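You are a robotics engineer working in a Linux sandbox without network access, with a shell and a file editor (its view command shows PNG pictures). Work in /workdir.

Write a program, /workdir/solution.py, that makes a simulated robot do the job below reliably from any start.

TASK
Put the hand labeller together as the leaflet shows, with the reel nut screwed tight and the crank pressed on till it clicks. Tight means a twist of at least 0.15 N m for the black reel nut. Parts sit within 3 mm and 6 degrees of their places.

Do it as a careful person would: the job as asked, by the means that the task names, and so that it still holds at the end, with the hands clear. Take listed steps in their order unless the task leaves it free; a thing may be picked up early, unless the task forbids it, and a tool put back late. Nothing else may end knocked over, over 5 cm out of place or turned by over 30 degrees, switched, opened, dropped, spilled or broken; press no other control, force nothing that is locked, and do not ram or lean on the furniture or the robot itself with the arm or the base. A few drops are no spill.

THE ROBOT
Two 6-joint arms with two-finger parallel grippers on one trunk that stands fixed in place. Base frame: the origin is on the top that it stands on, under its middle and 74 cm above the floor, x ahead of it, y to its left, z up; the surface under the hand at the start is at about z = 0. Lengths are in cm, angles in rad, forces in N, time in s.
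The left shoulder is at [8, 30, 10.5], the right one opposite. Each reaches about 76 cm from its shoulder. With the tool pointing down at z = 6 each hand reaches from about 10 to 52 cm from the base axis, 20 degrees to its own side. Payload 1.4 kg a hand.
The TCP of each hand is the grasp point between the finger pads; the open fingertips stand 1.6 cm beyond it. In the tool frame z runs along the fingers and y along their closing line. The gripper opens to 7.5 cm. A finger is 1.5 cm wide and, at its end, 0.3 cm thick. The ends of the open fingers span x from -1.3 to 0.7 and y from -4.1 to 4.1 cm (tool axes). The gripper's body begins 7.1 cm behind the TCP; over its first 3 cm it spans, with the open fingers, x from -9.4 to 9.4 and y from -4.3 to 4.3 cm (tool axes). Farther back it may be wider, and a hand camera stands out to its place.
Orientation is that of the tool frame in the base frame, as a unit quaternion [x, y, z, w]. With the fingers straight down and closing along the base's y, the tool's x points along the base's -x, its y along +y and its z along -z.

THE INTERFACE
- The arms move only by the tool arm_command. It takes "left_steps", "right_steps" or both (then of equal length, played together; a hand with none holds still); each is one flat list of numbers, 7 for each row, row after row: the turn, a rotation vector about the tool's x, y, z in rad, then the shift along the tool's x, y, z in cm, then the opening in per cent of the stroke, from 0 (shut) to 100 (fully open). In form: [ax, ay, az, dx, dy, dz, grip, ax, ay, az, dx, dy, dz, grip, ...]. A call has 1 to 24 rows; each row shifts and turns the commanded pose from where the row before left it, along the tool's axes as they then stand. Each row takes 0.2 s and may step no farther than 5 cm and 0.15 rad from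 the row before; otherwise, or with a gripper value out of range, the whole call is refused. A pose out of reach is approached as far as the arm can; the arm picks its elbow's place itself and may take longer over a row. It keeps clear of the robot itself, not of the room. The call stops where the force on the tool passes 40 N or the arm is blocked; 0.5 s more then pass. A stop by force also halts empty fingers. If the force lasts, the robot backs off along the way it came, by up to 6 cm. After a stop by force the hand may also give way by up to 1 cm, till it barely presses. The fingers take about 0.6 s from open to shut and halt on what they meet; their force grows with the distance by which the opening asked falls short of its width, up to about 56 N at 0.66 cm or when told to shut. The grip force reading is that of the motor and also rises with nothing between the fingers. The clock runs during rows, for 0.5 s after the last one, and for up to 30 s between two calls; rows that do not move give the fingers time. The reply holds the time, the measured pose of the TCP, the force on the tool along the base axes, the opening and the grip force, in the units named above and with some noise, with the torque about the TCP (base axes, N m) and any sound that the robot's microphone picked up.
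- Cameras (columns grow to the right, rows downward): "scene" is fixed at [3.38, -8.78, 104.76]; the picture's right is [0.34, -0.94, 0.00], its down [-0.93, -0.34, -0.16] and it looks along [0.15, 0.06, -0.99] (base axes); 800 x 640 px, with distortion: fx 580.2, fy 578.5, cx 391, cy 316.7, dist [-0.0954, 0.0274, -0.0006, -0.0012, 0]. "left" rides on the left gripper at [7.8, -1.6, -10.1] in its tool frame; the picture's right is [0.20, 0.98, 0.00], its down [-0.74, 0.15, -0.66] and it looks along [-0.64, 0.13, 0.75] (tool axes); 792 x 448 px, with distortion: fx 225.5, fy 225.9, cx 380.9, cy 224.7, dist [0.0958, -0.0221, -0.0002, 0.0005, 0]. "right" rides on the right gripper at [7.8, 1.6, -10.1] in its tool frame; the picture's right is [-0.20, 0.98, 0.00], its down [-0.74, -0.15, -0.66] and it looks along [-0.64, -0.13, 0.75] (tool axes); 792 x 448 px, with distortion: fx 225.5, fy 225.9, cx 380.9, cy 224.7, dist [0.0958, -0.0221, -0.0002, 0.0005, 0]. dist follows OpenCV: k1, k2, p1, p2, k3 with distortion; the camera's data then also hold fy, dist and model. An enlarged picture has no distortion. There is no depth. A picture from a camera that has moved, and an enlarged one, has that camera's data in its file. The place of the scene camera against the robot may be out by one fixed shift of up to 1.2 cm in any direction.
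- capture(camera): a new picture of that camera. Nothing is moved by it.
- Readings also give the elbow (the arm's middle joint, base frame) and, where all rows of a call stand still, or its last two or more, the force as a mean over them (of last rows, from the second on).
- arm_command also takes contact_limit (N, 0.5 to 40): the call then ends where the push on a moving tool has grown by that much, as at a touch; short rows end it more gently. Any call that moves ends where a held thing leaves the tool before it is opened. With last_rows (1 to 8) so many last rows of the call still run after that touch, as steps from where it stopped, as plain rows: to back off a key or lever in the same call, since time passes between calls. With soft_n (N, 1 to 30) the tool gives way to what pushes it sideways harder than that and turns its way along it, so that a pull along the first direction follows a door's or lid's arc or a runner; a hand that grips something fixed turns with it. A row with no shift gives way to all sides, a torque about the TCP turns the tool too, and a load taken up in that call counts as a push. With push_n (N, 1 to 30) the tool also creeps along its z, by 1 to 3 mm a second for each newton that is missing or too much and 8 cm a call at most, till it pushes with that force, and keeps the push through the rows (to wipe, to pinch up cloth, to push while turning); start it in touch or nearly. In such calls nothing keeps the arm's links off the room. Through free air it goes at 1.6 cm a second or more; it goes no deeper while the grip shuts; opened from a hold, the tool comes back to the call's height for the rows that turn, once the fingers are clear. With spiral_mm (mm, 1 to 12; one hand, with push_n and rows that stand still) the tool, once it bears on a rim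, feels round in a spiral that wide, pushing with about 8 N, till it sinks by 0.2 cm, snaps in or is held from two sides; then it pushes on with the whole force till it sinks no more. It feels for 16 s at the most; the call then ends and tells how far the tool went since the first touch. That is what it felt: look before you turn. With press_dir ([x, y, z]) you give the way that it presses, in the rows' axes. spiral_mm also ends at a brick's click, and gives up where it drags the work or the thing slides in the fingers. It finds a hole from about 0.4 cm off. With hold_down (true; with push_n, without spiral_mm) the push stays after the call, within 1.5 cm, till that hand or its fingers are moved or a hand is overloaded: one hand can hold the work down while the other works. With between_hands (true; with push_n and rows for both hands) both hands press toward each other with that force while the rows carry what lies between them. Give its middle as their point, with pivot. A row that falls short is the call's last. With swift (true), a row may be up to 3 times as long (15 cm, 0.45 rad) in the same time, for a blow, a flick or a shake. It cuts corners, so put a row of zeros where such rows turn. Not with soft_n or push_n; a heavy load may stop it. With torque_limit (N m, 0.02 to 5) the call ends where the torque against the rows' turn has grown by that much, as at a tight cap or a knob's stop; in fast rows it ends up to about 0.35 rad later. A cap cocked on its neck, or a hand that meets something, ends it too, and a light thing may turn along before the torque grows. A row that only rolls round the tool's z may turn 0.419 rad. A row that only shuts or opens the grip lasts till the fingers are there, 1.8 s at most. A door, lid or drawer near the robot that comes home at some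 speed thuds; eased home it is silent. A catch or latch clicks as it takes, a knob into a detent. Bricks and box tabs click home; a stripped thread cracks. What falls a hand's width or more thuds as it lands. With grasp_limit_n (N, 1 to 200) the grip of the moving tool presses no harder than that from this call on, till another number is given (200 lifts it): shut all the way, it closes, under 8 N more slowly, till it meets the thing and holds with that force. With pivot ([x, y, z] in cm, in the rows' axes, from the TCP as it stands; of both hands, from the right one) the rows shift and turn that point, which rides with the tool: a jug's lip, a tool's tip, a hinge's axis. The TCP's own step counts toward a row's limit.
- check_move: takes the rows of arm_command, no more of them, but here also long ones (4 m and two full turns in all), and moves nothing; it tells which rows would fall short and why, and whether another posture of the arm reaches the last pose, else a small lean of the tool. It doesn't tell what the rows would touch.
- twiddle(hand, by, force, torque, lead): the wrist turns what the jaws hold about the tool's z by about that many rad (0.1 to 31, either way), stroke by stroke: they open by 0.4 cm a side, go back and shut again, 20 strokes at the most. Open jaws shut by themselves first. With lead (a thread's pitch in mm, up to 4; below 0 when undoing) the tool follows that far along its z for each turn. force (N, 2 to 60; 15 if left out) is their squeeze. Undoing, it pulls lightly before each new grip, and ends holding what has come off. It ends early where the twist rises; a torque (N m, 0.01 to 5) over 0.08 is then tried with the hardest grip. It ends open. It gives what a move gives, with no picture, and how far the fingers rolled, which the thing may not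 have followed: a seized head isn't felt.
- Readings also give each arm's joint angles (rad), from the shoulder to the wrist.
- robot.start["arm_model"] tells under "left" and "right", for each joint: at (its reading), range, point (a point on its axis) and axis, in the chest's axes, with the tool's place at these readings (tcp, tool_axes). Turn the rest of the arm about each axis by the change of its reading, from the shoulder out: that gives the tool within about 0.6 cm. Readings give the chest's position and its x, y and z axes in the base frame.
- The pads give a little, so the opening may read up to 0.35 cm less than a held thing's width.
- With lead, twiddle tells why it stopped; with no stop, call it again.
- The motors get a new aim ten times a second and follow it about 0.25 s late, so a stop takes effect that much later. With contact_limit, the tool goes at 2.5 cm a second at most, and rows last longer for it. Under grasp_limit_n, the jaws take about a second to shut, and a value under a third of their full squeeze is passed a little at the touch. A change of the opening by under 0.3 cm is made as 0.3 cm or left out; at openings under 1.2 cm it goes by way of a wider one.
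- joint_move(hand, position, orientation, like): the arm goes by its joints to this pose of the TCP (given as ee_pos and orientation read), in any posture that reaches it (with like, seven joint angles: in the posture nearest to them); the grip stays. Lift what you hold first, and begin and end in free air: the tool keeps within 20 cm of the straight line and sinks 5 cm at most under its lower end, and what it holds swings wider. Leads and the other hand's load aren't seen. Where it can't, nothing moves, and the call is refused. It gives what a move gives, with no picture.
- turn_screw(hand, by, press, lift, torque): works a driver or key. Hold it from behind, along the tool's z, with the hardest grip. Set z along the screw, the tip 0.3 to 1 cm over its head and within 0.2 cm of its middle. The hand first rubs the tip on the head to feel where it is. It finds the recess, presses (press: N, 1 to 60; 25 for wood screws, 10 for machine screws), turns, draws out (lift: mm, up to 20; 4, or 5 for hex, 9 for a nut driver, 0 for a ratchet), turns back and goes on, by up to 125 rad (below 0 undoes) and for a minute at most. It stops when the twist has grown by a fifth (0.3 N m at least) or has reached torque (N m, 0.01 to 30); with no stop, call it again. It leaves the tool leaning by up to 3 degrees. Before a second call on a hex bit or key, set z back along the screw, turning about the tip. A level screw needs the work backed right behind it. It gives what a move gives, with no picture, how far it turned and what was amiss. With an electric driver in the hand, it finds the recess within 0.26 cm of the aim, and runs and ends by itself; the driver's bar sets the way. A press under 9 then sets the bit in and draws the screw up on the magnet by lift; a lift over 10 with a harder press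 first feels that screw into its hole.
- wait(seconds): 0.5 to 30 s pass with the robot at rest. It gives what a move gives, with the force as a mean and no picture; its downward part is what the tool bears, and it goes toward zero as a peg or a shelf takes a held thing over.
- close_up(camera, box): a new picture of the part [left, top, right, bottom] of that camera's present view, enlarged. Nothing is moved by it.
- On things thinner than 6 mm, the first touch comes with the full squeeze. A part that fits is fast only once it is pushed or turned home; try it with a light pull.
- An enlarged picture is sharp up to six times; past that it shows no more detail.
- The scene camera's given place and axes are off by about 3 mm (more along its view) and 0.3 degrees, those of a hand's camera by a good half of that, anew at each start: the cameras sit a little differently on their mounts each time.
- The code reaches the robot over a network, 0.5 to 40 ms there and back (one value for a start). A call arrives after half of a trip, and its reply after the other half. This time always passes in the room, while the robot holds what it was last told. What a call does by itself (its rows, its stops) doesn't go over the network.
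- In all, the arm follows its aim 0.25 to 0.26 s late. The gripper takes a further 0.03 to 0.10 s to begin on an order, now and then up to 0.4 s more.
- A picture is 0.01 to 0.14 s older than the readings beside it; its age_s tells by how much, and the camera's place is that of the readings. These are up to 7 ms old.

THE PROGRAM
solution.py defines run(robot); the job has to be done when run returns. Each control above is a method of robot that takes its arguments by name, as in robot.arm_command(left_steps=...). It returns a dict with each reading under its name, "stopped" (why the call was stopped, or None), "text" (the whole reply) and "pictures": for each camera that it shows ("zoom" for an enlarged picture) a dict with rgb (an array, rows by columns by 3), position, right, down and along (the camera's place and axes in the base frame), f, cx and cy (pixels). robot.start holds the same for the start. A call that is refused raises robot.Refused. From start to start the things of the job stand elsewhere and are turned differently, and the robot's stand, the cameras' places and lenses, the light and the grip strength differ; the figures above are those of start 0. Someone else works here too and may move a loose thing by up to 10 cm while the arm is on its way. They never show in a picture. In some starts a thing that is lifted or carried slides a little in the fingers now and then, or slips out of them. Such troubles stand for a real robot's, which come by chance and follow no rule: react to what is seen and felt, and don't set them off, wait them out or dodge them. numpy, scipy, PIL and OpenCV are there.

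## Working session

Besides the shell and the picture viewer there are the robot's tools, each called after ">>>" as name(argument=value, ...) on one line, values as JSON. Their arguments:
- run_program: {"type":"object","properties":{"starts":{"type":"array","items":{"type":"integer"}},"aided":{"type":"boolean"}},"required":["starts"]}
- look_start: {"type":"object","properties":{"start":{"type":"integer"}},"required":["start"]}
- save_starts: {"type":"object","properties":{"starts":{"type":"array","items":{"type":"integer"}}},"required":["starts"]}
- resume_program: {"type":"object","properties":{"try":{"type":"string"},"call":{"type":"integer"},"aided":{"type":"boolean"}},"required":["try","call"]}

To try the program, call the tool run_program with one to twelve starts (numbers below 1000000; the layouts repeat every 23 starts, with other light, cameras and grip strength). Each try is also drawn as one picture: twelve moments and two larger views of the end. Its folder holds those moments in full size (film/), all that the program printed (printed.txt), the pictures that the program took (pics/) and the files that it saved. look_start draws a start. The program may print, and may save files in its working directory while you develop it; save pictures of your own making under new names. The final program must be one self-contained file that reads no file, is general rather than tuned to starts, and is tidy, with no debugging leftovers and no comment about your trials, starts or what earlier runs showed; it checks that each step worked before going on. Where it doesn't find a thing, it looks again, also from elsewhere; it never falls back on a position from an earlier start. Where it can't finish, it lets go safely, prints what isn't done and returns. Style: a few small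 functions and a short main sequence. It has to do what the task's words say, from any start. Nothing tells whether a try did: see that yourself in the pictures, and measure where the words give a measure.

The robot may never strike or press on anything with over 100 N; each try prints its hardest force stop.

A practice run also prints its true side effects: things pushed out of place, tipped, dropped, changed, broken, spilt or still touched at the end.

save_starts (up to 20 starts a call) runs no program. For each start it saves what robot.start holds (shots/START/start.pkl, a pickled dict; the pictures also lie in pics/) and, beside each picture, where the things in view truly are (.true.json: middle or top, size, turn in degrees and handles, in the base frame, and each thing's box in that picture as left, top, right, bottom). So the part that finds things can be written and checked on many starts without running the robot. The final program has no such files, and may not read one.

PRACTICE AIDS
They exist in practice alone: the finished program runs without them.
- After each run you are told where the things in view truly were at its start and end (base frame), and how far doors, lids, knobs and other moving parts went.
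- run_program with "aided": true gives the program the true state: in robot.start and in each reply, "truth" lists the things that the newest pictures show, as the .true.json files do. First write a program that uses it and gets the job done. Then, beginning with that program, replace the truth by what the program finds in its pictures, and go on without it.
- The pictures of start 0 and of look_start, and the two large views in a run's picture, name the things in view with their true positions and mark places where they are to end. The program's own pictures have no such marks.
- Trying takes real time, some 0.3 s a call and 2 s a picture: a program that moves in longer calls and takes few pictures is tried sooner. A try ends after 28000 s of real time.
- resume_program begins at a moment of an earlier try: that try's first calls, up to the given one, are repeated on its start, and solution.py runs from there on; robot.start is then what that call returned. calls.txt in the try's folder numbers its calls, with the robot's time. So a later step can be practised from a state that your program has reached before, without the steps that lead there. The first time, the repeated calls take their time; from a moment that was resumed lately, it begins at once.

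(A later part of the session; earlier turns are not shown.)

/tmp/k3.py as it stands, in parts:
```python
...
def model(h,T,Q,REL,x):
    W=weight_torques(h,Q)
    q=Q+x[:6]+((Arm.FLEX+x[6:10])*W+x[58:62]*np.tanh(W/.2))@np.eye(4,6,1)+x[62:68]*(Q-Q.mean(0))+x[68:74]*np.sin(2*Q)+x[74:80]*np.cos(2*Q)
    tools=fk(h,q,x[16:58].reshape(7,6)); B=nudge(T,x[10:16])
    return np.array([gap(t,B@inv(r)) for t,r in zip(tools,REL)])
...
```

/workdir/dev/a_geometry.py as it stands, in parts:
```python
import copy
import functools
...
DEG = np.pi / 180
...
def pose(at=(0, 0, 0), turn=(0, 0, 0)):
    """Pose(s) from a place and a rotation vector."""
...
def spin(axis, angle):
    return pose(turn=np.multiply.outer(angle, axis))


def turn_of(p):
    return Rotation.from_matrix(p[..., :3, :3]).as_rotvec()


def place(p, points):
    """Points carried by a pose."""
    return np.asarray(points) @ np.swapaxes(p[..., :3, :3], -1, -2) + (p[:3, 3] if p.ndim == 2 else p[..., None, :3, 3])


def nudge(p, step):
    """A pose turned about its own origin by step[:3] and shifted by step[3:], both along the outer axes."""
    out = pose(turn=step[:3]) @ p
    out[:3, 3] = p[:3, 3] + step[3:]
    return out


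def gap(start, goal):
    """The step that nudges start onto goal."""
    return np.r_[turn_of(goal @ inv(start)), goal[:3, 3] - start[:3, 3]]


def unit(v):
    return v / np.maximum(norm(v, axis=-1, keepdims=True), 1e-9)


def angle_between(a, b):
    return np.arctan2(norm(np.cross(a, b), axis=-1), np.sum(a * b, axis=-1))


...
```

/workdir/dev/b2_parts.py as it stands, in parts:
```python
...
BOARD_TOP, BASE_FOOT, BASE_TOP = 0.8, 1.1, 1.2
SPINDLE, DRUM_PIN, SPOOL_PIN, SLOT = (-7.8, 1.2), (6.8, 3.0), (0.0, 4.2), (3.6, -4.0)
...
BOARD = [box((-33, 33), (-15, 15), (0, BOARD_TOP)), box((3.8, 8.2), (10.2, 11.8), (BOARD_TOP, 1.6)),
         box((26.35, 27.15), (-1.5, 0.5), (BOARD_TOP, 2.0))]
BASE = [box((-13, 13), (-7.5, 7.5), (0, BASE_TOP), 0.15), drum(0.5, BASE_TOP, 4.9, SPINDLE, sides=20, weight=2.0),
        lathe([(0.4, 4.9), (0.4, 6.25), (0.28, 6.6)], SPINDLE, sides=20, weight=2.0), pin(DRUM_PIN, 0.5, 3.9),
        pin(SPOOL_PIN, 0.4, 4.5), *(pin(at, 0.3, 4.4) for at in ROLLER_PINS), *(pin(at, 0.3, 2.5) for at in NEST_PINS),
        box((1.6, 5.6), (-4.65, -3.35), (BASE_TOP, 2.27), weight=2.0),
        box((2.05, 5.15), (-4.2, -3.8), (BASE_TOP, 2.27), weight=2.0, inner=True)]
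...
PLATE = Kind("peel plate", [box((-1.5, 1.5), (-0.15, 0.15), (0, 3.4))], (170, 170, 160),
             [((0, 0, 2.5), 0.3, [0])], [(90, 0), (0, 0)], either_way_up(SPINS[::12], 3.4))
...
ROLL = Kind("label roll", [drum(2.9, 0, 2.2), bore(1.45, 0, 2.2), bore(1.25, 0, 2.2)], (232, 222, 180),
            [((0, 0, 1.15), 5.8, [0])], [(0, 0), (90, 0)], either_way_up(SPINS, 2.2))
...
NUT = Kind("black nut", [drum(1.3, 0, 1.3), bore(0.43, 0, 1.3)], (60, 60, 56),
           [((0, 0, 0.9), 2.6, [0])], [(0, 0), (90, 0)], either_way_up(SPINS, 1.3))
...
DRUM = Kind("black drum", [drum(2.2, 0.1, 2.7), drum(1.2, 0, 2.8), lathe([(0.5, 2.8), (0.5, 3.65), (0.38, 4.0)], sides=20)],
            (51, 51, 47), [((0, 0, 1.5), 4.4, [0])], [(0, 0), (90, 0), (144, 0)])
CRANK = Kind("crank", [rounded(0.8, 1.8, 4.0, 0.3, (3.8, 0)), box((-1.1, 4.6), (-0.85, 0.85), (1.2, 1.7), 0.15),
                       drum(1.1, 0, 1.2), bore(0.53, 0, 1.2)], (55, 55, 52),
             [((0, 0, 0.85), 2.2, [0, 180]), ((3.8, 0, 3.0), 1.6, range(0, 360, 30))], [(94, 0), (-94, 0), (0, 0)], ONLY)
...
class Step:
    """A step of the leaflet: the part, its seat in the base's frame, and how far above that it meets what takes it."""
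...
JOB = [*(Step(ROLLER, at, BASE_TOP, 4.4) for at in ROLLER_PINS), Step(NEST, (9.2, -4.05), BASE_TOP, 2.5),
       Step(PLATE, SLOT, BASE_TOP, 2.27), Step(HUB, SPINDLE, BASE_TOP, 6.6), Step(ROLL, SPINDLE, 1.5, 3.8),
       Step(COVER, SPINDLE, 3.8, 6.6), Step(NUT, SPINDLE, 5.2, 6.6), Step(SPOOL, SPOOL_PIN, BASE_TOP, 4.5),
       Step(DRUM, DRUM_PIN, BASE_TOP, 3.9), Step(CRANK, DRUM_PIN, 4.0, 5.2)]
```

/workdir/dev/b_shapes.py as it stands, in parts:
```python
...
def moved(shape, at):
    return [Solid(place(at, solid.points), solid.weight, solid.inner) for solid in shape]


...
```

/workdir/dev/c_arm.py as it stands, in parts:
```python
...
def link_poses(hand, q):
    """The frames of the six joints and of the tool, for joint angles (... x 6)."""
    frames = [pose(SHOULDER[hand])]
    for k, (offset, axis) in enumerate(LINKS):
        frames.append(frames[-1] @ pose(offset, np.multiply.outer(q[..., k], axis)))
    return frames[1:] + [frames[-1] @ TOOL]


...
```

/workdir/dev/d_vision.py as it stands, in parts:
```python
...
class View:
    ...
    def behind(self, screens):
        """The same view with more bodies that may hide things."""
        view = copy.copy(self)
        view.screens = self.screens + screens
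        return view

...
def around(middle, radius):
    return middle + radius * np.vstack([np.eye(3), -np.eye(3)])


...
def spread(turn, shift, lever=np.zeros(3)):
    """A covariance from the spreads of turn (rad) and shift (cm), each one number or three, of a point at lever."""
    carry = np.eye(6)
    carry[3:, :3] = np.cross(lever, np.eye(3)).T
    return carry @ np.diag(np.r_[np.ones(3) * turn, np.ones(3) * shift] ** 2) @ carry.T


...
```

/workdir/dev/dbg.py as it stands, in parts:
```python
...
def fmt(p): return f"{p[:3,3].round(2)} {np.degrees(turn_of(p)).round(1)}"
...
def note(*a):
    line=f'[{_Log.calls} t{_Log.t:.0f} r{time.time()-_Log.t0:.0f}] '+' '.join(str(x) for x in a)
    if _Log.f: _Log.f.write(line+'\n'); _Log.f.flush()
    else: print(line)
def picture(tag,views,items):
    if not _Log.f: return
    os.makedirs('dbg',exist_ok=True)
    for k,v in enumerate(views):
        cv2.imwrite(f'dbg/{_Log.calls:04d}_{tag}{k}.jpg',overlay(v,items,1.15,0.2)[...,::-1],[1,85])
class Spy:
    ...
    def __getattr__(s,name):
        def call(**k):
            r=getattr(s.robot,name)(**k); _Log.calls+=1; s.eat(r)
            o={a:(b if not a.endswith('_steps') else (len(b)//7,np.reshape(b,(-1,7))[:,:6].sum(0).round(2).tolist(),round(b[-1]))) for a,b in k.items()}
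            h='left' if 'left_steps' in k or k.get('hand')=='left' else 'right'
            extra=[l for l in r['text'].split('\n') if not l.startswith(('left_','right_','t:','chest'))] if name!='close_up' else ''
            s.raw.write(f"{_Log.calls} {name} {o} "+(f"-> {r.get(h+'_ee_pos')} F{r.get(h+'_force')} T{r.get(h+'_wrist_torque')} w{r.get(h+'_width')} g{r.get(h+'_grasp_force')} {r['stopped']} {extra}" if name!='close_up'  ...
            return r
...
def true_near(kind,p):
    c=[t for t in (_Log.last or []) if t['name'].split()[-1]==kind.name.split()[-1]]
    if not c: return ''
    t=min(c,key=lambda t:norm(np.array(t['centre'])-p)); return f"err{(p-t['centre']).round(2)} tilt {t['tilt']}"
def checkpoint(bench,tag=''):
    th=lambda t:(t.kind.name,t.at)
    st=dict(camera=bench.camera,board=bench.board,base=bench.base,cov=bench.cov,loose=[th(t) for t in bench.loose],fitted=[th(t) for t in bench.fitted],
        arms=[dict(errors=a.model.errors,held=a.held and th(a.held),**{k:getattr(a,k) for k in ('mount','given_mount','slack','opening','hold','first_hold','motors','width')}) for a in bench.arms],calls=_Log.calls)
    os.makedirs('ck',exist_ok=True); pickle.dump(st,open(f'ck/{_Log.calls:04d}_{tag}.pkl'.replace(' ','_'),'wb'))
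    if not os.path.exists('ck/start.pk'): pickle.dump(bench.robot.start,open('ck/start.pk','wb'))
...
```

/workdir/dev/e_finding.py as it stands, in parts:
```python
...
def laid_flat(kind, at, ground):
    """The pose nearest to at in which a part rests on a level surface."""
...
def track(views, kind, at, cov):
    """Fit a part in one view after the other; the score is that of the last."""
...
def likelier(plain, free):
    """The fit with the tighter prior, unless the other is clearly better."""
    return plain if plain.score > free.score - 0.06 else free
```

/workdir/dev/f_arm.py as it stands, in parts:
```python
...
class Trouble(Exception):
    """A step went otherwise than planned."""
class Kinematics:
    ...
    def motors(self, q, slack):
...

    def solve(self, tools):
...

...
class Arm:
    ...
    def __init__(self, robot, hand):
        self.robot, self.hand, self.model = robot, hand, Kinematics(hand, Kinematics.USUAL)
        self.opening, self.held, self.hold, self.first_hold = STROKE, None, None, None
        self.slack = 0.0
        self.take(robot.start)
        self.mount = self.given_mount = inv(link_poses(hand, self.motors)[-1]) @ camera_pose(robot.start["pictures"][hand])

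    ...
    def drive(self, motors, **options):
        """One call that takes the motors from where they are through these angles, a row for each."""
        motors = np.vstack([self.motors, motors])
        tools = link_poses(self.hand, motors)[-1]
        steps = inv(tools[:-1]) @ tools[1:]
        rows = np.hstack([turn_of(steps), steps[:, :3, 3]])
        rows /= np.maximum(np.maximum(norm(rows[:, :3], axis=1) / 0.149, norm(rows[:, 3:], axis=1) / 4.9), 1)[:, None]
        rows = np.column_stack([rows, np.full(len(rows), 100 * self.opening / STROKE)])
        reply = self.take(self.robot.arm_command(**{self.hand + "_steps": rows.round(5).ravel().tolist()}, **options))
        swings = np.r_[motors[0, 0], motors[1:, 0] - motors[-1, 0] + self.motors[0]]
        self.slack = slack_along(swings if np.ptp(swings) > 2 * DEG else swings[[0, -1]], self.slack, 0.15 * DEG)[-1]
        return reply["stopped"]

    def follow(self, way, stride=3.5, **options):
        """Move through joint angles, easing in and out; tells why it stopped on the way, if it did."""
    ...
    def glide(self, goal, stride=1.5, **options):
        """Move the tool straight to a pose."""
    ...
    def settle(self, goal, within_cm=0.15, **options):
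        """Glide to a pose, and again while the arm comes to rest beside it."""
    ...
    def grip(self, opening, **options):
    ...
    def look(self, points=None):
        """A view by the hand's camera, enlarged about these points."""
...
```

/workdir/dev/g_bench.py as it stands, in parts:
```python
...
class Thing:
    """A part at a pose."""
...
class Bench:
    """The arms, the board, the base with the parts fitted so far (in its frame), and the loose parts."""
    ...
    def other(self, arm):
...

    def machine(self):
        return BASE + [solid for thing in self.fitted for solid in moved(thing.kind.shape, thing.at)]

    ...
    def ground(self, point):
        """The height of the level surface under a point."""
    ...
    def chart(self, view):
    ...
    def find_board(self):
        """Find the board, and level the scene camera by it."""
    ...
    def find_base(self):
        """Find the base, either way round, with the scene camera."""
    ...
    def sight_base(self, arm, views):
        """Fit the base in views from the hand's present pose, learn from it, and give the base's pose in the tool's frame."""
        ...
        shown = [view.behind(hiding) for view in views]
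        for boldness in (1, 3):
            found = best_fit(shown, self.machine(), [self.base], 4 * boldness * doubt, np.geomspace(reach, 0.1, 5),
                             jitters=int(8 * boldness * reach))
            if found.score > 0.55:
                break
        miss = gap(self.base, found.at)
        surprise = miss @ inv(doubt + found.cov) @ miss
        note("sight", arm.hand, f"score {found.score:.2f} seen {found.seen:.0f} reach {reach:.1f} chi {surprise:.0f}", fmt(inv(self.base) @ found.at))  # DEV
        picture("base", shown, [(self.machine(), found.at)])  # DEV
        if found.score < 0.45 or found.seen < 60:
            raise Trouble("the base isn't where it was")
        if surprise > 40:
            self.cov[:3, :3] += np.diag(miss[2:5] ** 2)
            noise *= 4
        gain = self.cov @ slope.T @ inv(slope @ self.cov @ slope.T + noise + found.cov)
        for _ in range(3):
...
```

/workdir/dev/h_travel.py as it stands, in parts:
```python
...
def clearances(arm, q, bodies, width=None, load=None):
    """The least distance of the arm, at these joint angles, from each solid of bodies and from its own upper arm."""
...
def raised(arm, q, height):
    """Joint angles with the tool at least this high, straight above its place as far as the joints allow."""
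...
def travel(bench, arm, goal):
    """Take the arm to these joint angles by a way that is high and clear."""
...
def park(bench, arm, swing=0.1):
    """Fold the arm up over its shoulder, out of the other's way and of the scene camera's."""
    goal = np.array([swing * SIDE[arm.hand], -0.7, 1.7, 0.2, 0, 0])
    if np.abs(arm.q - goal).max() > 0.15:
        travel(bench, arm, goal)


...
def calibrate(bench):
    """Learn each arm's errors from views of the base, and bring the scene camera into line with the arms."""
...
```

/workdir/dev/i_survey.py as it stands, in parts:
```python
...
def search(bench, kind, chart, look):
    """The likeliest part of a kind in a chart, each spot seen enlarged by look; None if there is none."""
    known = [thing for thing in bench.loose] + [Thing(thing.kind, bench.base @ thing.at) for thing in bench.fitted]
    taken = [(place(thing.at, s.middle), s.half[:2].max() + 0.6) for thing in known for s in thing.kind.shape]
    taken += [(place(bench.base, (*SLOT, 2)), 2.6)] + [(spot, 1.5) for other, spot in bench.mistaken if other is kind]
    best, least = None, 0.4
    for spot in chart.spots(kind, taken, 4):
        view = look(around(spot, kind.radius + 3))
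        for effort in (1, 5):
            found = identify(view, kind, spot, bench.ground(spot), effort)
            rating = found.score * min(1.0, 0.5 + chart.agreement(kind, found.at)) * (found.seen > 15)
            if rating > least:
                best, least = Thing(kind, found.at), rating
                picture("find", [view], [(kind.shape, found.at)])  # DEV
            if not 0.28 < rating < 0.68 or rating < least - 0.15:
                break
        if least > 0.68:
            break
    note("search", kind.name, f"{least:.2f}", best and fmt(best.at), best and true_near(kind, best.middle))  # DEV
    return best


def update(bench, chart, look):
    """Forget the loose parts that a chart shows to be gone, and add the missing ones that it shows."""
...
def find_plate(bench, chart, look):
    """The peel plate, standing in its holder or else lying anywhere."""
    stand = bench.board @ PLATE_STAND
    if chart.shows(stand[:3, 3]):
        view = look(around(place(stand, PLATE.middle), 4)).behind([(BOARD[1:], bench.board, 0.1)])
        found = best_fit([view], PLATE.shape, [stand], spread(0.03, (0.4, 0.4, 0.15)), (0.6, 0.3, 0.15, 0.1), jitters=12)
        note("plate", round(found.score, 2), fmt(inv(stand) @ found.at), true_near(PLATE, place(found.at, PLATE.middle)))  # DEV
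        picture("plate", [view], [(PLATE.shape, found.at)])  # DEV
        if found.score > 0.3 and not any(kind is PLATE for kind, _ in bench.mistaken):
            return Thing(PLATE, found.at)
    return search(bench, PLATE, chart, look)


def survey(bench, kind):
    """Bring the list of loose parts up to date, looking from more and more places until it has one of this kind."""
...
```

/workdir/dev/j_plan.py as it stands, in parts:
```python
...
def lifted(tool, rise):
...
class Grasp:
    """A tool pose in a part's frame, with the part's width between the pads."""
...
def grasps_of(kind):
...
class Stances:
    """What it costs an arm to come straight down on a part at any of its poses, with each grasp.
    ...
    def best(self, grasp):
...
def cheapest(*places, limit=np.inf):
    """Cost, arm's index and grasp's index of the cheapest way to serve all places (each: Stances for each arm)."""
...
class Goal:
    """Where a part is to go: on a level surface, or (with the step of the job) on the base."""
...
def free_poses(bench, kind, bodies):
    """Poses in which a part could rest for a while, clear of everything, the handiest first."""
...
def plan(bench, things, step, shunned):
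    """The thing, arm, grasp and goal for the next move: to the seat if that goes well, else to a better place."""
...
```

View /workdir/pics/s.png

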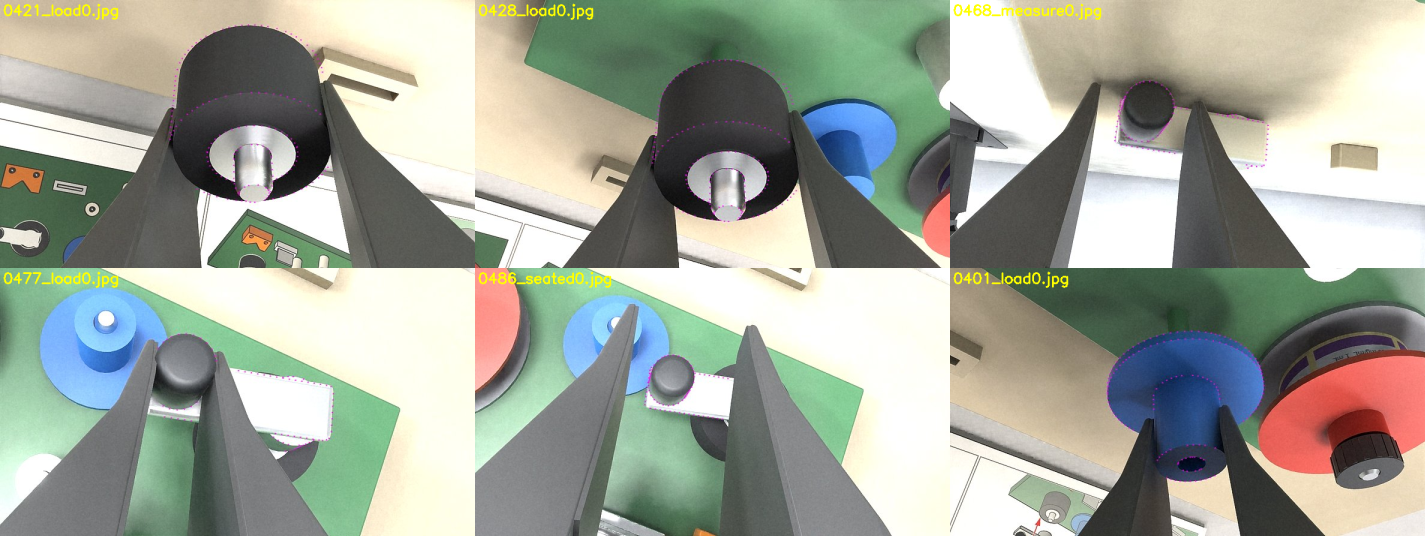

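```bash
cd /workdir/dev; python3 - <<'EOF'
def sub(p,a,b,n=1):
    s=open(p).read(); assert s.count(a)>=1,(p,a); open(p,'w').write(s.replace(a,b) if n==0 else s.replace(a,b,n))
sub('b2_parts.py',"(51, 51, 47), [((0, 0, 1.5), 4.4, [0])],","(51, 51, 47), [((0, 0, 3.5), 1.0, [0]), ((0, 0, 1.5), 4.4, [0])],")
sub('b2_parts.py',"Step(NUT, SPINDLE, 5.2, 6.6)","Step(NUT, SPINDLE, 5.95, 6.6)")
sub('b2_parts.py',"Step(CRANK, DRUM_PIN, 4.0, 5.2)]","Step(CRANK, DRUM_PIN, 4.1, 5.2)]\nNUT_SEAT, CRANK_SEAT = pose((*SPINDLE, 5.2)), pose((*DRUM_PIN, 4.0))")
sub('f_arm.py',"self.opening, self.held, self.hold, self.first_hold = STROKE, None, None, None","self.opening, self.held, self.hold, self.first_hold, self.held_width = STROKE, None, None, None, 0.0")
sub('f_arm.py','''        return reply["stopped"]
''','''        if self.held and self.width < 0.6 * self.held_width:
            name, self.held = self.held.kind.name, None
            raise Trouble(f"the {name} slipped out of the fingers")
        return reply["stopped"]
''')
sub('dbg.py',"'first_hold','motors','width')","'first_hold','motors','width','held_width')")
sub('g_bench.py','''    def machine(self):
        return BASE + [solid for thing in self.fitted for solid in moved(thing.kind.shape, thing.at)]''','''    def machine(self, but=None):
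        return BASE + [solid for thing in self.fitted if thing is not but for solid in moved(thing.kind.shape, thing.at)]''')
sub('h_travel.py','''    """Fold the arm up over its shoulder, out of the other's way and of the scene camera's."""
    goal = np.array([swing * SIDE[arm.hand], -0.7, 1.7, 0.2, 0, 0])
''','''    """Fold the arm up over its shoulder, out of the other's way and of the scene camera's; a load stays low."""
    goal = np.r_[swing * SIDE[arm.hand], (-0.1, 1.8, 1.3) if arm.held else (-0.7, 1.7, 0.2), 0, 0]
''')
sub('i_survey.py','''    taken += [(place(bench.base, (*SLOT, 2)), 2.6)] + [(spot, 1.5) for other, spot in bench.mistaken if other is kind]''',
'''    taken += [(place(bench.base, (*SLOT, 2)), 2.6)] + [(spot, 1.5) for spot in bench.false_spots(kind)]''')
sub('i_survey.py','''if found.score > 0.3 and not any(kind is PLATE for kind, _ in bench.mistaken):''','''if found.score > 0.3 and all(norm(spot - stand[:3, 3]) > 3 for spot in bench.false_spots(PLATE)):''')
sub('g_bench.py','''    def machine(self, but''','''    def false_spots(self, kind):
        """Where the hand has more than once come for a part of this kind in vain."""
        spots = [thing.middle for thing in self.mistaken if thing.kind is kind]
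        return [a for a, b in itertools.combinations(spots, 2) if norm(a - b) < 1]

    def machine(self, but''')
EOF
cat > k_steps.py <<'EOF'


# ---------------------------------------------------------------- taking a part and putting it on

def look_at(arm, kind, at, margin=1.0):
    return arm.look(around(place(at, kind.middle), kind.radius + margin))


def measure(bench, views, thing, guess):
    """A loose part's pose from the hand's views of it, flat on the surface under it unless they clearly show otherwise."""
    hiding = [(bench.machine(), bench.base, 0.2), (BOARD[1:], bench.board, 0.1)]
    hiding += [(other.kind.shape, other.at, 0.3) for other in bench.loose if other is not thing]
    views, kind = [view.behind(hiding) for view in views], thing.kind
    flat = laid_flat(kind, guess, bench.ground(place(guess, kind.middle)))
    plain = track(views, kind, flat, spread((0.012, 0.012, 0.1), (0.4, 0.4, 0.1)))
    free = track(views, kind, guess, spread(0.12, 0.4, guess[:3, :3] @ kind.middle))
    found = likelier(plain, free)
    note("measure", kind.name, f"flat {plain.score:.2f} free {free.score:.2f} seen {found.seen:.0f}", found.at[:3, 3].round(2), "free-flat", gap(plain.at, free.at).round(2), true_near(kind, place(found.at, kind.middle)))  # DEV
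    picture("measure", views[-1:], [(kind.shape, found.at)])  # DEV
    if found.score < 0.33:
        bench.loose.remove(thing)
        bench.mistaken.append(thing)
        raise Trouble(f"the {kind.name} isn't where it was")
    return found.at


def sight_load(arm, view):
    """See how the held part sits between the fingers."""
    kind, tool = arm.held.kind, view.tool
    axes, lever = np.kron(np.eye(2), tool[:3, :3]), Z - arm.first_hold[:3, 3]
    plain, free = (track([view], kind, tool @ arm.first_hold, axes @ spread(turn, shift, lever) @ axes.T)
                   for turn, shift in (((0.01, 0.015, 0.015), (0.04, 0.03, 0.04)), ((0.04, 0.2, 0.1), (0.4, 0.04, 0.4))))
    found = likelier(plain, free)
    note("load", f"plain {plain.score:.2f} free {free.score:.2f} seen {found.seen:.0f} w {arm.width}", "plain", gap(arm.first_hold, inv(tool) @ plain.at).round(2), "free", gap(arm.first_hold, inv(tool) @ free.at).round(2), true_near(kind, place(found.at, kind.middle)))  # DEV
    picture("load", [view], [(kind.shape, found.at)])  # DEV
    arm.hold = inv(tool) @ found.at
    if found is free:
        arm.first_hold = arm.hold


def sight_on_pin(bench, arm, thing, at):
    """Fit a part that sits on a pin, at a height that isn't known well."""
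    kind = thing.kind
    view = look_at(arm, kind, at, 2).behind([(bench.machine(but=thing), bench.base, 0.05)])
    found = track([view], kind, at, spread((0.03, 0.03, 0.1), (0.08, 0.08, 0.5)))
    note("on pin", kind.name, f"{found.score:.2f}", gap(at, found.at).round(2), true_near(kind, place(found.at, kind.middle)))  # DEV
    picture("pin", [view], [(kind.shape, found.at)])  # DEV
    return found


def hover(bench, arm, tool, width):
    """Bring the hand, open for this width, to above a pose."""
    park(bench, bench.other(arm))
    arm.opening = min(width + SPARE_OPENING, STROKE)
    travel(bench, arm, arm.model.solve(lifted(tool, APPROACH))[0])


def take(bench, arm, thing, grasp):
    """Grip a loose part, guided by the hand's camera, and lift it; False if it turns out to lie otherwise than planned."""
    hover(bench, arm, thing.at @ grasp.tool, grasp.width)
    guess, views = thing.at, []
    for rise, closeness in ((APPROACH, 2.0), (2.2, 0.2), (0, 0.1)):
        arm.settle(lifted(thing.at @ grasp.tool, rise), closeness)
        views.append(look_at(arm, thing.kind, thing.at))
        thing.at = measure(bench, views, thing, guess)
        if norm(gap(guess @ grasp.tool, thing.at @ grasp.tool) * (4, 4, 4, 1, 1, 0.5)) > 1.2:
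            return False
    arm.settle(thing.at @ grasp.tool, 0.15)
    shift = gap(inv(grasp.tool), inv(arm.tool) @ thing.at)
    arm.grip(0, grasp_limit_n=15 if thing.kind is ROLL else 25)
    note("gripped", arm.width, arm.reply[arm.hand + "_grasp_force"], shift.round(2))  # DEV
    bench.loose.remove(thing)
    if not 0.75 * grasp.width - 0.08 < arm.width < grasp.width + 0.2:
        raise Trouble(f"the {thing.kind.name} isn't between the fingers as it should be")
    arm.held, arm.held_width = thing, arm.width
    arm.hold = arm.first_hold = nudge(inv(grasp.tool), shift * (0, 1, 0, 1, 0, 1))
    arm.glide(lifted(arm.tool, APPROACH))
    sight_load(arm, look_at(arm, thing.kind, arm.tool @ arm.hold))
    return True


def let_go(arm):
    """Open the fingers and take them straight up."""
    arm.held = None
    arm.grip(arm.width + SPARE_OPENING + 0.1)
    arm.glide(lifted(arm.tool, APPROACH))


def lower(arm, goal, limits=(8, 12)):
    """Go down to a pose, pressing harder after each stop that gained nothing; gives the height that is left."""
    left = gap(goal, arm.tool)[5]
    for limit in limits:
        before = np.inf
        while left > 0.1 and before - left > 0.15:
            arm.glide(lifted(goal, -0.2), 0.5, contact_limit=limit)
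            before, left = left, gap(goal, arm.tool)[5]
            note("down", limit, bool(arm.reply["stopped"]), gap(goal, arm.tool).round(2), arm.reply[arm.hand + "_force"])  # DEV
    return left


def feel_in(arm):
    """Search in a small spiral, pressing down, until the held part sinks."""
    down = (inv(link_poses(arm.hand, arm.motors)[-1]) @ link_poses(arm.hand, arm.model.motors(arm.model.solve(lifted(arm.tool, -1))[0], arm.slack))[-1])[:3, 3]
    arm.drive([arm.motors] * 3, push_n=10, spiral_mm=3, press_dir=unit(down).round(4).tolist())
    note("spiral", arm.reply["text"][-300:].replace("\n", "|"))  # DEV


def carrying_stances(bench, arm, goal):
    """The stances for putting the held part at a goal; None if there is none."""
    stances = goal.stances(arm, [Grasp(inv(arm.hold), arm.width, 0)], bench.bodies(arm))
    return stances if cheapest([stances])[0] < np.inf else None


def bring(bench, arm, goal):
    """Carry the held part to above its goal; gives the pose that it is to have there."""
    stances = carrying_stances(bench, arm, goal)
    if not stances:
        raise Trouble(f"the {goal.kind.name} can't be put there as it is held")
    travel(bench, arm, arm.model.solve(lifted(stances.best(0) @ inv(arm.hold), goal.rise))[0])
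    return stances.best(0)


def set_aside(bench, arm, goal=None):
    """Put the held part down at a goal, or else on any free spot."""
    thing = arm.held
    goals = (Goal(bench, thing.kind, at) for at in itertools.islice(free_poses(bench, thing.kind, bench.bodies()), 300))
    goal = next((g for g in itertools.chain([goal], goals) if g and carrying_stances(bench, arm, g)), None)
    if not goal:
        return False
    thing.at = bring(bench, arm, goal)
    sight_load(arm, look_at(arm, thing.kind, arm.tool @ arm.hold))
    arm.settle(lifted(thing.at @ inv(arm.hold), 0.6), 0.2)
    lower(arm, thing.at @ inv(arm.hold), [6])
    let_go(arm)
    bench.loose.append(thing)
    return True


def aim(bench, arm, seat):
    """Look at the base and the held part; gives the tool's pose for the part to be at seat (in the base's frame)."""
    kind = arm.held.kind
    near = np.vstack([around(place(at, kind.middle), kind.radius + 0.5) for at in (arm.tool @ arm.hold, bench.base @ seat)])
    views = [arm.look(place(bench.base, BASE[0].points * 1.1)), arm.look(near)]
    sight_load(arm, views[1])
    base = bench.sight_base(arm, views)
    return arm.tool @ base @ seat @ inv(arm.hold)


def insert(bench, arm, goal):
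    """Put the held part on its seat, and see that it sits there."""
    thing, depth = arm.held, goal.step.travel
    seat = inv(bench.base) @ bring(bench, arm, goal)
    home = aim(bench, arm, seat)
    for attempt in range(4):
        arm.settle(lifted(home, depth + 0.5), 0.15)
        home = aim(bench, arm, seat)
        arm.settle(lifted(home, depth + 0.3), 0.06)
        left = lower(arm, home)
        if attempt and left > max(depth - 0.6, 0.3):
            feel_in(arm)
            left = lower(arm, home)
        if left < max(depth - 0.6, 0.3):
            break
    else:
        raise Trouble(f"the {thing.kind.name} doesn't go on")
    let_go(arm)
    found = sight_on_pin(bench, arm, thing, bench.base @ seat)
    if found.score < 0.35 or abs(gap(bench.base @ seat, found.at)[5]) > 0.25:
        bench.loose += [Thing(thing.kind, found.at)] * (found.score >= 0.35)
        raise Trouble(f"the {thing.kind.name} doesn't sit on its place")
    bench.fitted.append(Thing(thing.kind, seat))


def put_on(bench, step, tried):
    """Fetch a step's part, regripping it where that is needed, and put it on its seat."""
    for arm in bench.arms:
        seat = Goal(bench, step.kind, step=step)
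        if arm.held:
            tried.append(None)
            if (tried[-2:] == [None, None] or not carrying_stances(bench, arm, seat)) and set_aside(bench, arm):
                break
            return insert(bench, arm, seat)
    for _ in range(6):
        things = [thing for thing in bench.loose if thing.kind is step.kind] or survey(bench, step.kind)
        thing, arm, grasp, goal = plan(bench, things, step, [grip for grip in tried if grip])
        tried.append((arm, thing.at @ grasp.tool))
        if not take(bench, arm, thing, grasp):
            tried.pop()
        elif goal.step or not set_aside(bench, arm, goal):
            return insert(bench, arm, Goal(bench, step.kind, step=step))
    raise Trouble(f"the {step.kind.name} can't be brought to its place")
EOF
cat > l_finish.py <<'EOF'


# ---------------------------------------------------------------- screwing the nut tight, pressing the crank on

PITCH, TWIST = 0.125, 0.4


def widest_turn(bench, kind, at, angles, starts):
    """Arm, grasp, and first and last angle of the longest run of angles through which a part can be turned about its z."""
    grasps = [g for g in grasps_of(kind) if g.width == kind.grips[0][1] and g.tool[2, 2] < -0.8]
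    bodies, runs = bench.bodies(), []
    for arm in bench.arms:
        stances = Stances(arm, at @ spin(Z, angles), grasps, APPROACH, bodies)
        for index, start in itertools.product(range(len(grasps)), starts):
            costs = stances.costs[index, start:start + 14]
            count = int(np.cumprod(costs < 4).sum())
            if count:
                runs.append((4 * grasps[index].cost + costs[:count].mean() - count, arm, grasps[index], angles[start],
                             angles[start + count - 1], stances.q[0, index, start:start + count]))
    for _, arm, grasp, first, last, q in sorted(runs, key=lambda run: run[0]):
        if clearances(arm, q, bodies, grasp.width + SPARE_OPENING).min() > 0.08:
            note("turn", kind.name, arm.hand, round(first, 2), round(last, 2), fmt(grasp.tool))  # DEV
            return arm, grasp, first, last
    raise Trouble(f"the {kind.name} can't be turned")


def sweep(arm, angle, axis, sink=0.0, **options):
    """Turn the tool about the upright line through a point, going down by sink."""
    shares = np.linspace(0, 1, 25)[1:]
    tools = pose(axis - np.outer(shares, sink * Z), np.outer(shares, angle * Z)) @ pose(-axis) @ arm.tool
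    return arm.follow(arm.model.solve(tools)[0], **options)


def grip_on_pin(bench, arm, thing, at, grasp, force, rises):
    """Look at a fitted part from these heights above its grasp, grip it, and give its pose."""
    for rise in rises:
        arm.settle(lifted(at @ grasp.tool, rise), 0.3)
        found = sight_on_pin(bench, arm, thing, at)
        if found.score < 0.33:
            raise Trouble(f"the {thing.kind.name} isn't where it was")
        at = found.at @ spin(unit(np.cross(found.at[2, :3], Z)), -angle_between(found.at[2, :3], Z))
    arm.settle(at @ grasp.tool, 0.12)
    arm.grip(0, grasp_limit_n=force)
    if abs(arm.width - grasp.width) > 0.4:
        raise Trouble(f"the {thing.kind.name} isn't between the fingers as it should be")
    return at


def tighten(bench):
    """Screw the nut down, stroke by stroke, until two strokes running are stopped by its twist."""
    nut = bench.fitted[-1]
    arm, grasp, first, last = widest_turn(bench, NUT, bench.base @ nut.at, -np.arange(38) * 15 * DEG, range(24))
    at, sink, stops = bench.base @ nut.at @ spin(Z, first), PITCH * (first - last) / (2 * np.pi), 0
    hover(bench, arm, at @ grasp.tool, grasp.width)
    for stroke in range(int(60 / (first - last + 0.1))):
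        at = grip_on_pin(bench, arm, nut, at, grasp, 42, [0] if stroke else [APPROACH, 0])
        nut.at[2, 3], start = at[2, 3] - BASE_FOOT, arm.tool
        stopped = sweep(arm, last - first, at[:3, 3], sink + 0.05, torque_limit=TWIST)
        turned = (0.5 - turn_of(arm.tool @ inv(start))[2]) % (2 * np.pi) - 0.5
        note("stroke", stroke, stopped and stopped[:60], arm.width, round(turned, 2), arm.reply[arm.hand + "_force"], arm.reply[arm.hand + "_wrist_torque"])  # DEV
        stops = stops + 1 if "torque" in (stopped or "") and (turned < 0.4 or not stops) else 0
        arm.grip(grasp.width + SPARE_OPENING)
        if stops == 2:
            break
        sweep(arm, turned, at[:3, 3])
    arm.glide(lifted(arm.tool, APPROACH))
    if stops < 2 or nut.at[2, 3] > NUT_SEAT[2, 3] + 0.25:
        raise Trouble("the black nut doesn't get tight on the cover")
    nut.at = NUT_SEAT


def press_crank(bench):
    """Turn the crank as the leaflet shows it, and press it on until it clicks."""
    crank = bench.fitted[-1]
    for stroke in range(3):
        at, left = bench.base @ crank.at, turn_of(CRANK_SEAT @ inv(crank.at))[2]
        arm, grasp, _, reached = widest_turn(bench, CRANK, at, np.linspace(0, left, 2 + int(abs(left) / (15 * DEG))), [0])
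        hover(bench, arm, at @ grasp.tool, grasp.width)
        at = grip_on_pin(bench, arm, crank, at, grasp, 200, [APPROACH, 0])
        hold = inv(arm.tool) @ at
        sweep(arm, reached + turn_of(bench.base @ crank.at @ inv(at))[2], at[:3, 3])
        crank.at = crank.at @ spin(Z, reached)
        if reached == left or stroke == 2:
            break
        let_go(arm)
    checkpoint(bench, "press")  # DEV
    home = arm.tool
    for limit in (8, 12, 16, 20, 25, 30, 35):
        stopped = arm.glide(lifted(home, -1.5), 0.3, contact_limit=limit)
        note(limit, stopped and stopped[:20], gap(home, arm.tool).round(2), arm.reply[arm.hand + '_force'], [k for k in arm.reply if 'left' not in k and 'right' not in k], [l for l in arm.reply['text'].split('\n') if not l.startswith(('left', 'right', 'chest', 't:', 'stopped'))])  # DEV
        if "click" in arm.reply["text"]:
            break
    let_go(arm)
    sight_on_pin(bench, arm, crank, bench.base @ crank.at)
EOF
cat > m_main.py <<'EOF'


# ---------------------------------------------------------------- the job

def get_ready(bench):
    """Find the board and the base, and learn the arms' errors."""
    for arm in bench.arms:
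        park(bench, arm)
    board = bench.find_board()
    bench.find_base()
    bench.board = board
    calibrate(bench)


def clear_hands(bench):
    """Take each hand up from the work, letting go of what it doesn't carry, and out of the way."""
    for arm in bench.arms:
        arm.grip(0 if arm.held else max(arm.opening, arm.width + SPARE_OPENING * (arm.opening == 0)))
        if arm.tool[2, 3] < 11:
            arm.follow([raised(arm, arm.q, share * 12 + (1 - share) * arm.tool[2, 3]) for share in (0.3, 0.6, 1)])
    for arm in bench.arms:
        park(bench, arm)


def persist(bench, action, tries):
    """Do a step; after a trouble, clear the hands, see how things stand now and try again."""
    for attempt in range(tries):
        try:
            if attempt and bench.board is not None:
                clear_hands(bench)
                bench.find_base()
                update(bench, bench.chart(bench.look()), bench.look)
            return action(bench)
        except (Trouble, bench.robot.Refused) as trouble:
            print("Trouble:", trouble)
            note("TROUBLE", trouble)  # DEV
    raise Trouble("it went wrong too often")


def put_away(bench):
    """Put down whatever is still held, and clear the hands."""
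    for arm in bench.arms:
        if arm.held and not set_aside(bench, arm):
            lower(arm, lifted(arm.tool, -arm.tool[2, 3]), [8])
            let_go(arm)
    clear_hands(bench)


def leaflet():
    """The steps of the job, each as words and an action."""
    yield "find the labeller", get_ready
    for step in JOB:
        yield f"fit the {step.kind.name}", functools.partial(put_on, step=step, tried=[])
        if step.kind is NUT:
            yield "screw the nut tight", tighten
    yield "press the crank on", press_crank


def run(robot):
    robot = Spy(robot)  # DEV
    bench, steps = Bench(robot), list(leaflet())
    try:
        while steps:
            persist(bench, steps[0][1], 10)
            checkpoint(bench, steps[0][0])  # DEV
            steps.pop(0)
    except Trouble:
        print("Not done:", "; ".join(words for words, _ in steps))
    with contextlib.suppress(Trouble):
        persist(bench, put_away, 3)
EOF
sed -i 's/^import copy$/import contextlib\nimport copy/' a_geometry.py
cat > build.py <<'EOF'
import glob,sys,re
fs=sorted(glob.glob('/workdir/dev/[a-z]_*.py')+glob.glob('/workdir/dev/[a-z][0-9]_*.py'),key=lambda f:f.split('/')[-1].split('_')[0])
src=''.join(open(f).read() for f in fs)
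if sys.argv[1]=='dev': src+='\n\n'+open('/workdir/dev/dbg.py').read()
else: src=''.join(l for l in src.splitlines(True) if not l.rstrip().endswith('# DEV'))
open('/workdir/solution.py','w').write(src); compile(src,'solution.py','exec'); print(len(src.splitlines()),'lines')
EOF
python3 build.py dev; python3 - <<'EOF'
exec(open('/workdir/dev/core.py').read())
print([(round(angle_between(g.tool[:3,2],-Z)/DEG),g.width,round(g.cost,1)) for g in grasps_of(DRUM)][:30])
EOF
```

```text
1694 lines
[(0, 1.0, 0.0), (0, 1.0, 0.9), (10, 1.0, 1.2), (10, 1.0, 1.2), (20, 1.0, 1.6), (20, 1.0, 1.6), (30, 1.0, 1.9), (30, 1.0, 1.9), (38, 1.0, 2.2), (38, 1.0, 2.2), (45, 1.0, 2.4), (45, 1.0, 2.4), (52, 1.0, 2.4), (80, 1.0, 2.4), (0, 4.4, 1.0), (0, 4.4, 1.9), (10, 4.4, 1.3), (10, 4.4, 2.2), (10, 4.4, 1.3), (10, 4.4, 2.2), (20, 4.4, 1.7), (20, 4.4, 2.6), (20, 4.4, 1.7), (20, 4.4, 2.6), (30, 4.4, 2.0), (30, 4.4, 2.9), (30, 4.4, 2.0), (30, 4.4, 2.9), (38, 4.4, 2.3), (38, 4.4, 3.2)]
```

>>> run_program(starts=[0,1,2], aided=true)

```text
start 0: the program ran to its end; ended at 257 s after 184 calls; force stops 0; side effects: none; picture: runs/019_start0/film.png
truly, at the start (base frame, cm): labeller base middle [28.6, 4.4, 4.3], turned -89.0 degrees; grey reel hub middle [28.6, 34.9, 2.1], turned 35.0 degrees; ampoule label roll middle [39.4, 22.7, 1.9], turned -20.0 degrees; red reel cover middle [11.9, 13.0, 1.1], turned 162.0 degrees; white guide roller middle [14.0, 31.3, 1.4], turned 13.0 degrees; white guide roller middle [16.1, -5.1, 2.2], turned 174.0 degrees; steel peel plate middle [41.7, -1.5, 2.5], turned -89.0 degrees; blue take-up spool middle [38.6, -21.1, 2.3], turned -54.0 degrees; black drive drum middle [39.3, -14.0, 2.8], turned -89.0 degrees; orange ampoule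 nest middle [9.0, -11.6, 0.8], turned 116.0 degrees; black reel nut middle [39.3, 3.4, 1.5], turned -45.0 degrees; crank middle [29.4, -30.2, 1.1], turned 23.0 degrees; labeller work board middle [30.6, 4.4, 1.0], turned -89.0 degrees; labeller leaflet middle [57.5, 3.0, 13.3], turned -90.0 degrees
truly, at the end (base frame, cm): labeller base middle [28.6, 4.4, 4.3], turned -89.0 degrees; grey reel hub middle [28.6, 34.9, 2.1], turned 35.0 degrees; ampoule label roll middle [39.4, 22.7, 1.9], turned -20.0 degrees; red reel cover middle [11.9, 13.0, 1.1], turned 162.0 degrees; white guide roller middle [14.0, 31.3, 1.4], turned 13.0 degrees; white guide roller middle [26.9, 4.0, 3.7], turned 145.0 degrees; steel peel plate middle [41.7, -1.5, 2.5], turned -89.0 degrees; blue take-up spool middle [38.6, -21.1, 2.3], turned -54.0 degrees; black drive drum middle [39.3, -14.0, 2.8], turned -89.0 degrees; orange ampoule nest middle [9.0, -11.6, 0.8], turned 116.0 degrees; black reel nut middle [39.3, 3.4, 1.5], turned -45.0 degrees; crank middle [29.4, -30.2, 1.1], turned 23.0 degrees
Trouble: the white roller isn't where it was
Trouble: the white roller isn't where it was
Trouble: the white roller isn't where it was
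Trouble: the white roller isn't where it was
Trouble: the white roller isn't where it was
Trouble: the white roller isn't where it was
Trouble: the white roller isn't where it was
Trouble: the white roller isn't where it was
Trouble: the white roller isn't where it was
Trouble: the white roller isn't where it was
Not done: fit the white roller; fit the orange nest; fit the peel plate; fit the grey hub; fit the label roll; fit the red cover; fit the black nut; screw the nut tight; fit the blue spool; fit the black drum; fit the crank; press the crank on

start 1: the program crashed; ended at 867 s after 577 calls; force stops 1, the hardest at 43 N; side effects: none; picture: runs/019_start1/film.png
truly, at the start (base frame, cm): labeller base middle [32.8, -8.6, 4.3], turned -90.0 degrees; grey reel hub middle [41.8, 23.7, 2.1], turned -118.0 degrees; ampoule label roll middle [34.2, 9.9, 1.9], turned -90.0 degrees; red reel cover middle [24.0, 22.3, 1.5], turned 38.0 degrees; white guide roller middle [21.0, -11.4, 2.2], turned 112.0 degrees; white guide roller middle [15.3, 6.3, 1.4], turned 102.0 degrees; steel peel plate middle [45.8, -14.5, 2.5], turned -90.0 degrees; blue take-up spool middle [30.6, -39.5, 2.3], turned 58.0 degrees; black drive drum middle [44.4, -22.0, 2.8], turned 82.0 degrees; orange ampoule nest middle [18.2, -22.1, 1.3], turned 170.0 degrees; black reel nut middle [47.6, 0.8, 1.5], turned 7.0 degrees; crank middle [32.1, -32.6, 1.8], turned 26.0 degrees; labeller work board middle [34.8, -8.6, 1.0], turned -90.0 degrees; labeller leaflet middle [62.5, -7.0, 13.3], turned -90.0 degrees; red tape gun middle [24.9, 68.5, 2.9], turned 0.0 degrees
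truly, at the end (base frame, cm): labeller base middle [32.8, -8.6, 4.3], turned -90.0 degrees; grey reel hub middle [34.0, -0.8, 3.6], turned -149.0 degrees; ampoule label roll middle [34.0, -0.8, 3.7], turned -103.0 degrees; red reel cover middle [34.0, -0.8, 5.6], turned -5.0 degrees; white guide roller middle [31.0, -9.0, 3.7], turned 111.0 degrees; white guide roller middle [27.6, -5.1, 3.7], turned 108.0 degrees; steel peel plate middle [28.8, -12.3, 4.0], turned 90.0 degrees; blue take-up spool middle [37.0, -8.6, 3.8], turned 104.0 degrees; black drive drum middle [35.9, -15.4, 4.3], turned 101.0 degrees; orange ampoule nest middle [28.8, -17.8, 3.1], turned -90.0 degrees; black reel nut middle [33.9, -0.8, 6.9], turned -174.0 degrees; crank middle [32.9, -10.9, 3.4], turned -96.0 degrees; labeller work board middle [34.8, -8.6, 1.0], turned -90.0 degrees; labeller leaflet middle [62.5, -7.0, 13.3], turned -90.0 degrees
Trouble: the arm doesn't get there
Trouble: the arm can't get there
Trouble: the crank isn't where it was
Trouble: the hand met something
Traceback (most recent call last):
  File "solution.py", line 1612, in run
    persist(bench, steps[0][1], 10)
    ~~~~~~~^^^^^^^^^^^^^^^^^^^^^^^^
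  File "solution.py", line 1581, in persist
    return action(bench)
  File "solution.py", line 1453, in put_on
    return insert(bench, arm, Goal(bench, step.kind, step=step))
  File "solution.py", line 1432, in insert
    bench.loose += [Thing(thing.kind, found.at)] * (found.score >= 0.35)
                   ~~~~~~~~~~~~~~~~~~~~~~~~~~~~~~^~~~~~~~~~~~~~~~~~~~~~~
TypeError: can't multiply sequence by non-int of type 'numpy.bool'

start 2: the program ran to its end; ended at 467 s after 381 calls; force stops 0; side effects: none; picture: runs/019_start2/film.png
truly, at the start (base frame, cm): labeller base middle [33.0, -2.0, 4.3], turned -90.0 degrees; grey reel hub middle [38.6, 25.9, 2.1], turned -172.0 degrees; ampoule label roll middle [47.0, -0.8, 1.9], turned -79.0 degrees; red reel cover middle [24.4, 20.2, 1.5], turned -164.0 degrees; white guide roller middle [20.1, 2.5, 2.2], turned -68.0 degrees; white guide roller middle [11.7, -15.9, 1.4], turned -165.0 degrees; steel peel plate middle [46.0, -8.0, 2.5], turned -90.0 degrees; blue take-up spool middle [48.6, -31.6, 2.3], turned 80.0 degrees; black drive drum middle [48.1, -16.5, 2.8], turned -91.0 degrees; orange ampoule nest middle [25.7, -23.6, 1.6], turned 125.0 degrees; black reel nut middle [49.8, 12.5, 1.5], turned 106.0 degrees; crank middle [40.5, -31.2, 1.8], turned -155.0 degrees; labeller work board middle [35.0, -2.0, 1.0], turned -90.0 degrees; labeller leaflet middle [62.5, -2.0, 13.3], turned -90.0 degrees
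truly, at the end (base frame, cm): labeller base middle [33.0, -2.0, 4.3], turned -90.0 degrees; grey reel hub middle [34.2, 5.8, 3.6], turned 159.0 degrees; ampoule label roll middle [34.3, 5.9, 3.7], turned -66.0 degrees; red reel cover middle [34.2, 5.8, 5.6], turned -172.0 degrees; white guide roller middle [31.2, -2.4, 3.7], turned -99.0 degrees; white guide roller middle [27.8, 1.6, 3.7], turned -134.0 degrees; steel peel plate middle [29.0, -5.6, 4.0], turned -89.0 degrees; blue take-up spool middle [48.6, -31.6, 2.3], turned 80.0 degrees; black drive drum middle [48.1, -16.5, 2.8], turned -91.0 degrees; orange ampoule nest middle [28.9, -11.2, 3.1], turned -90.0 degrees; black reel nut middle [49.8, 12.5, 1.5], turned 106.0 degrees; crank middle [40.5, -31.2, 1.8], turned -155.0 degrees
Trouble: the white roller slipped out of the fingers
Trouble: the grey hub isn't where it was
Trouble: the black nut can't be taken where it lies
Trouble: the black nut can't be taken where it lies
Trouble: the black nut can't be taken where it lies
Trouble: the black nut can't be taken where it lies
Trouble: the black nut can't be taken where it lies
Trouble: the black nut can't be taken where it lies
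Trouble: the black nut can't be taken where it lies
Trouble: the black nut can't be taken where it lies
Trouble: the black nut can't be taken where it lies
Trouble: the black nut can't be taken where it lies
Not done: fit the black nut; screw the nut tight; fit the blue spool; fit the black drum; fit the crank; press the crank on
```

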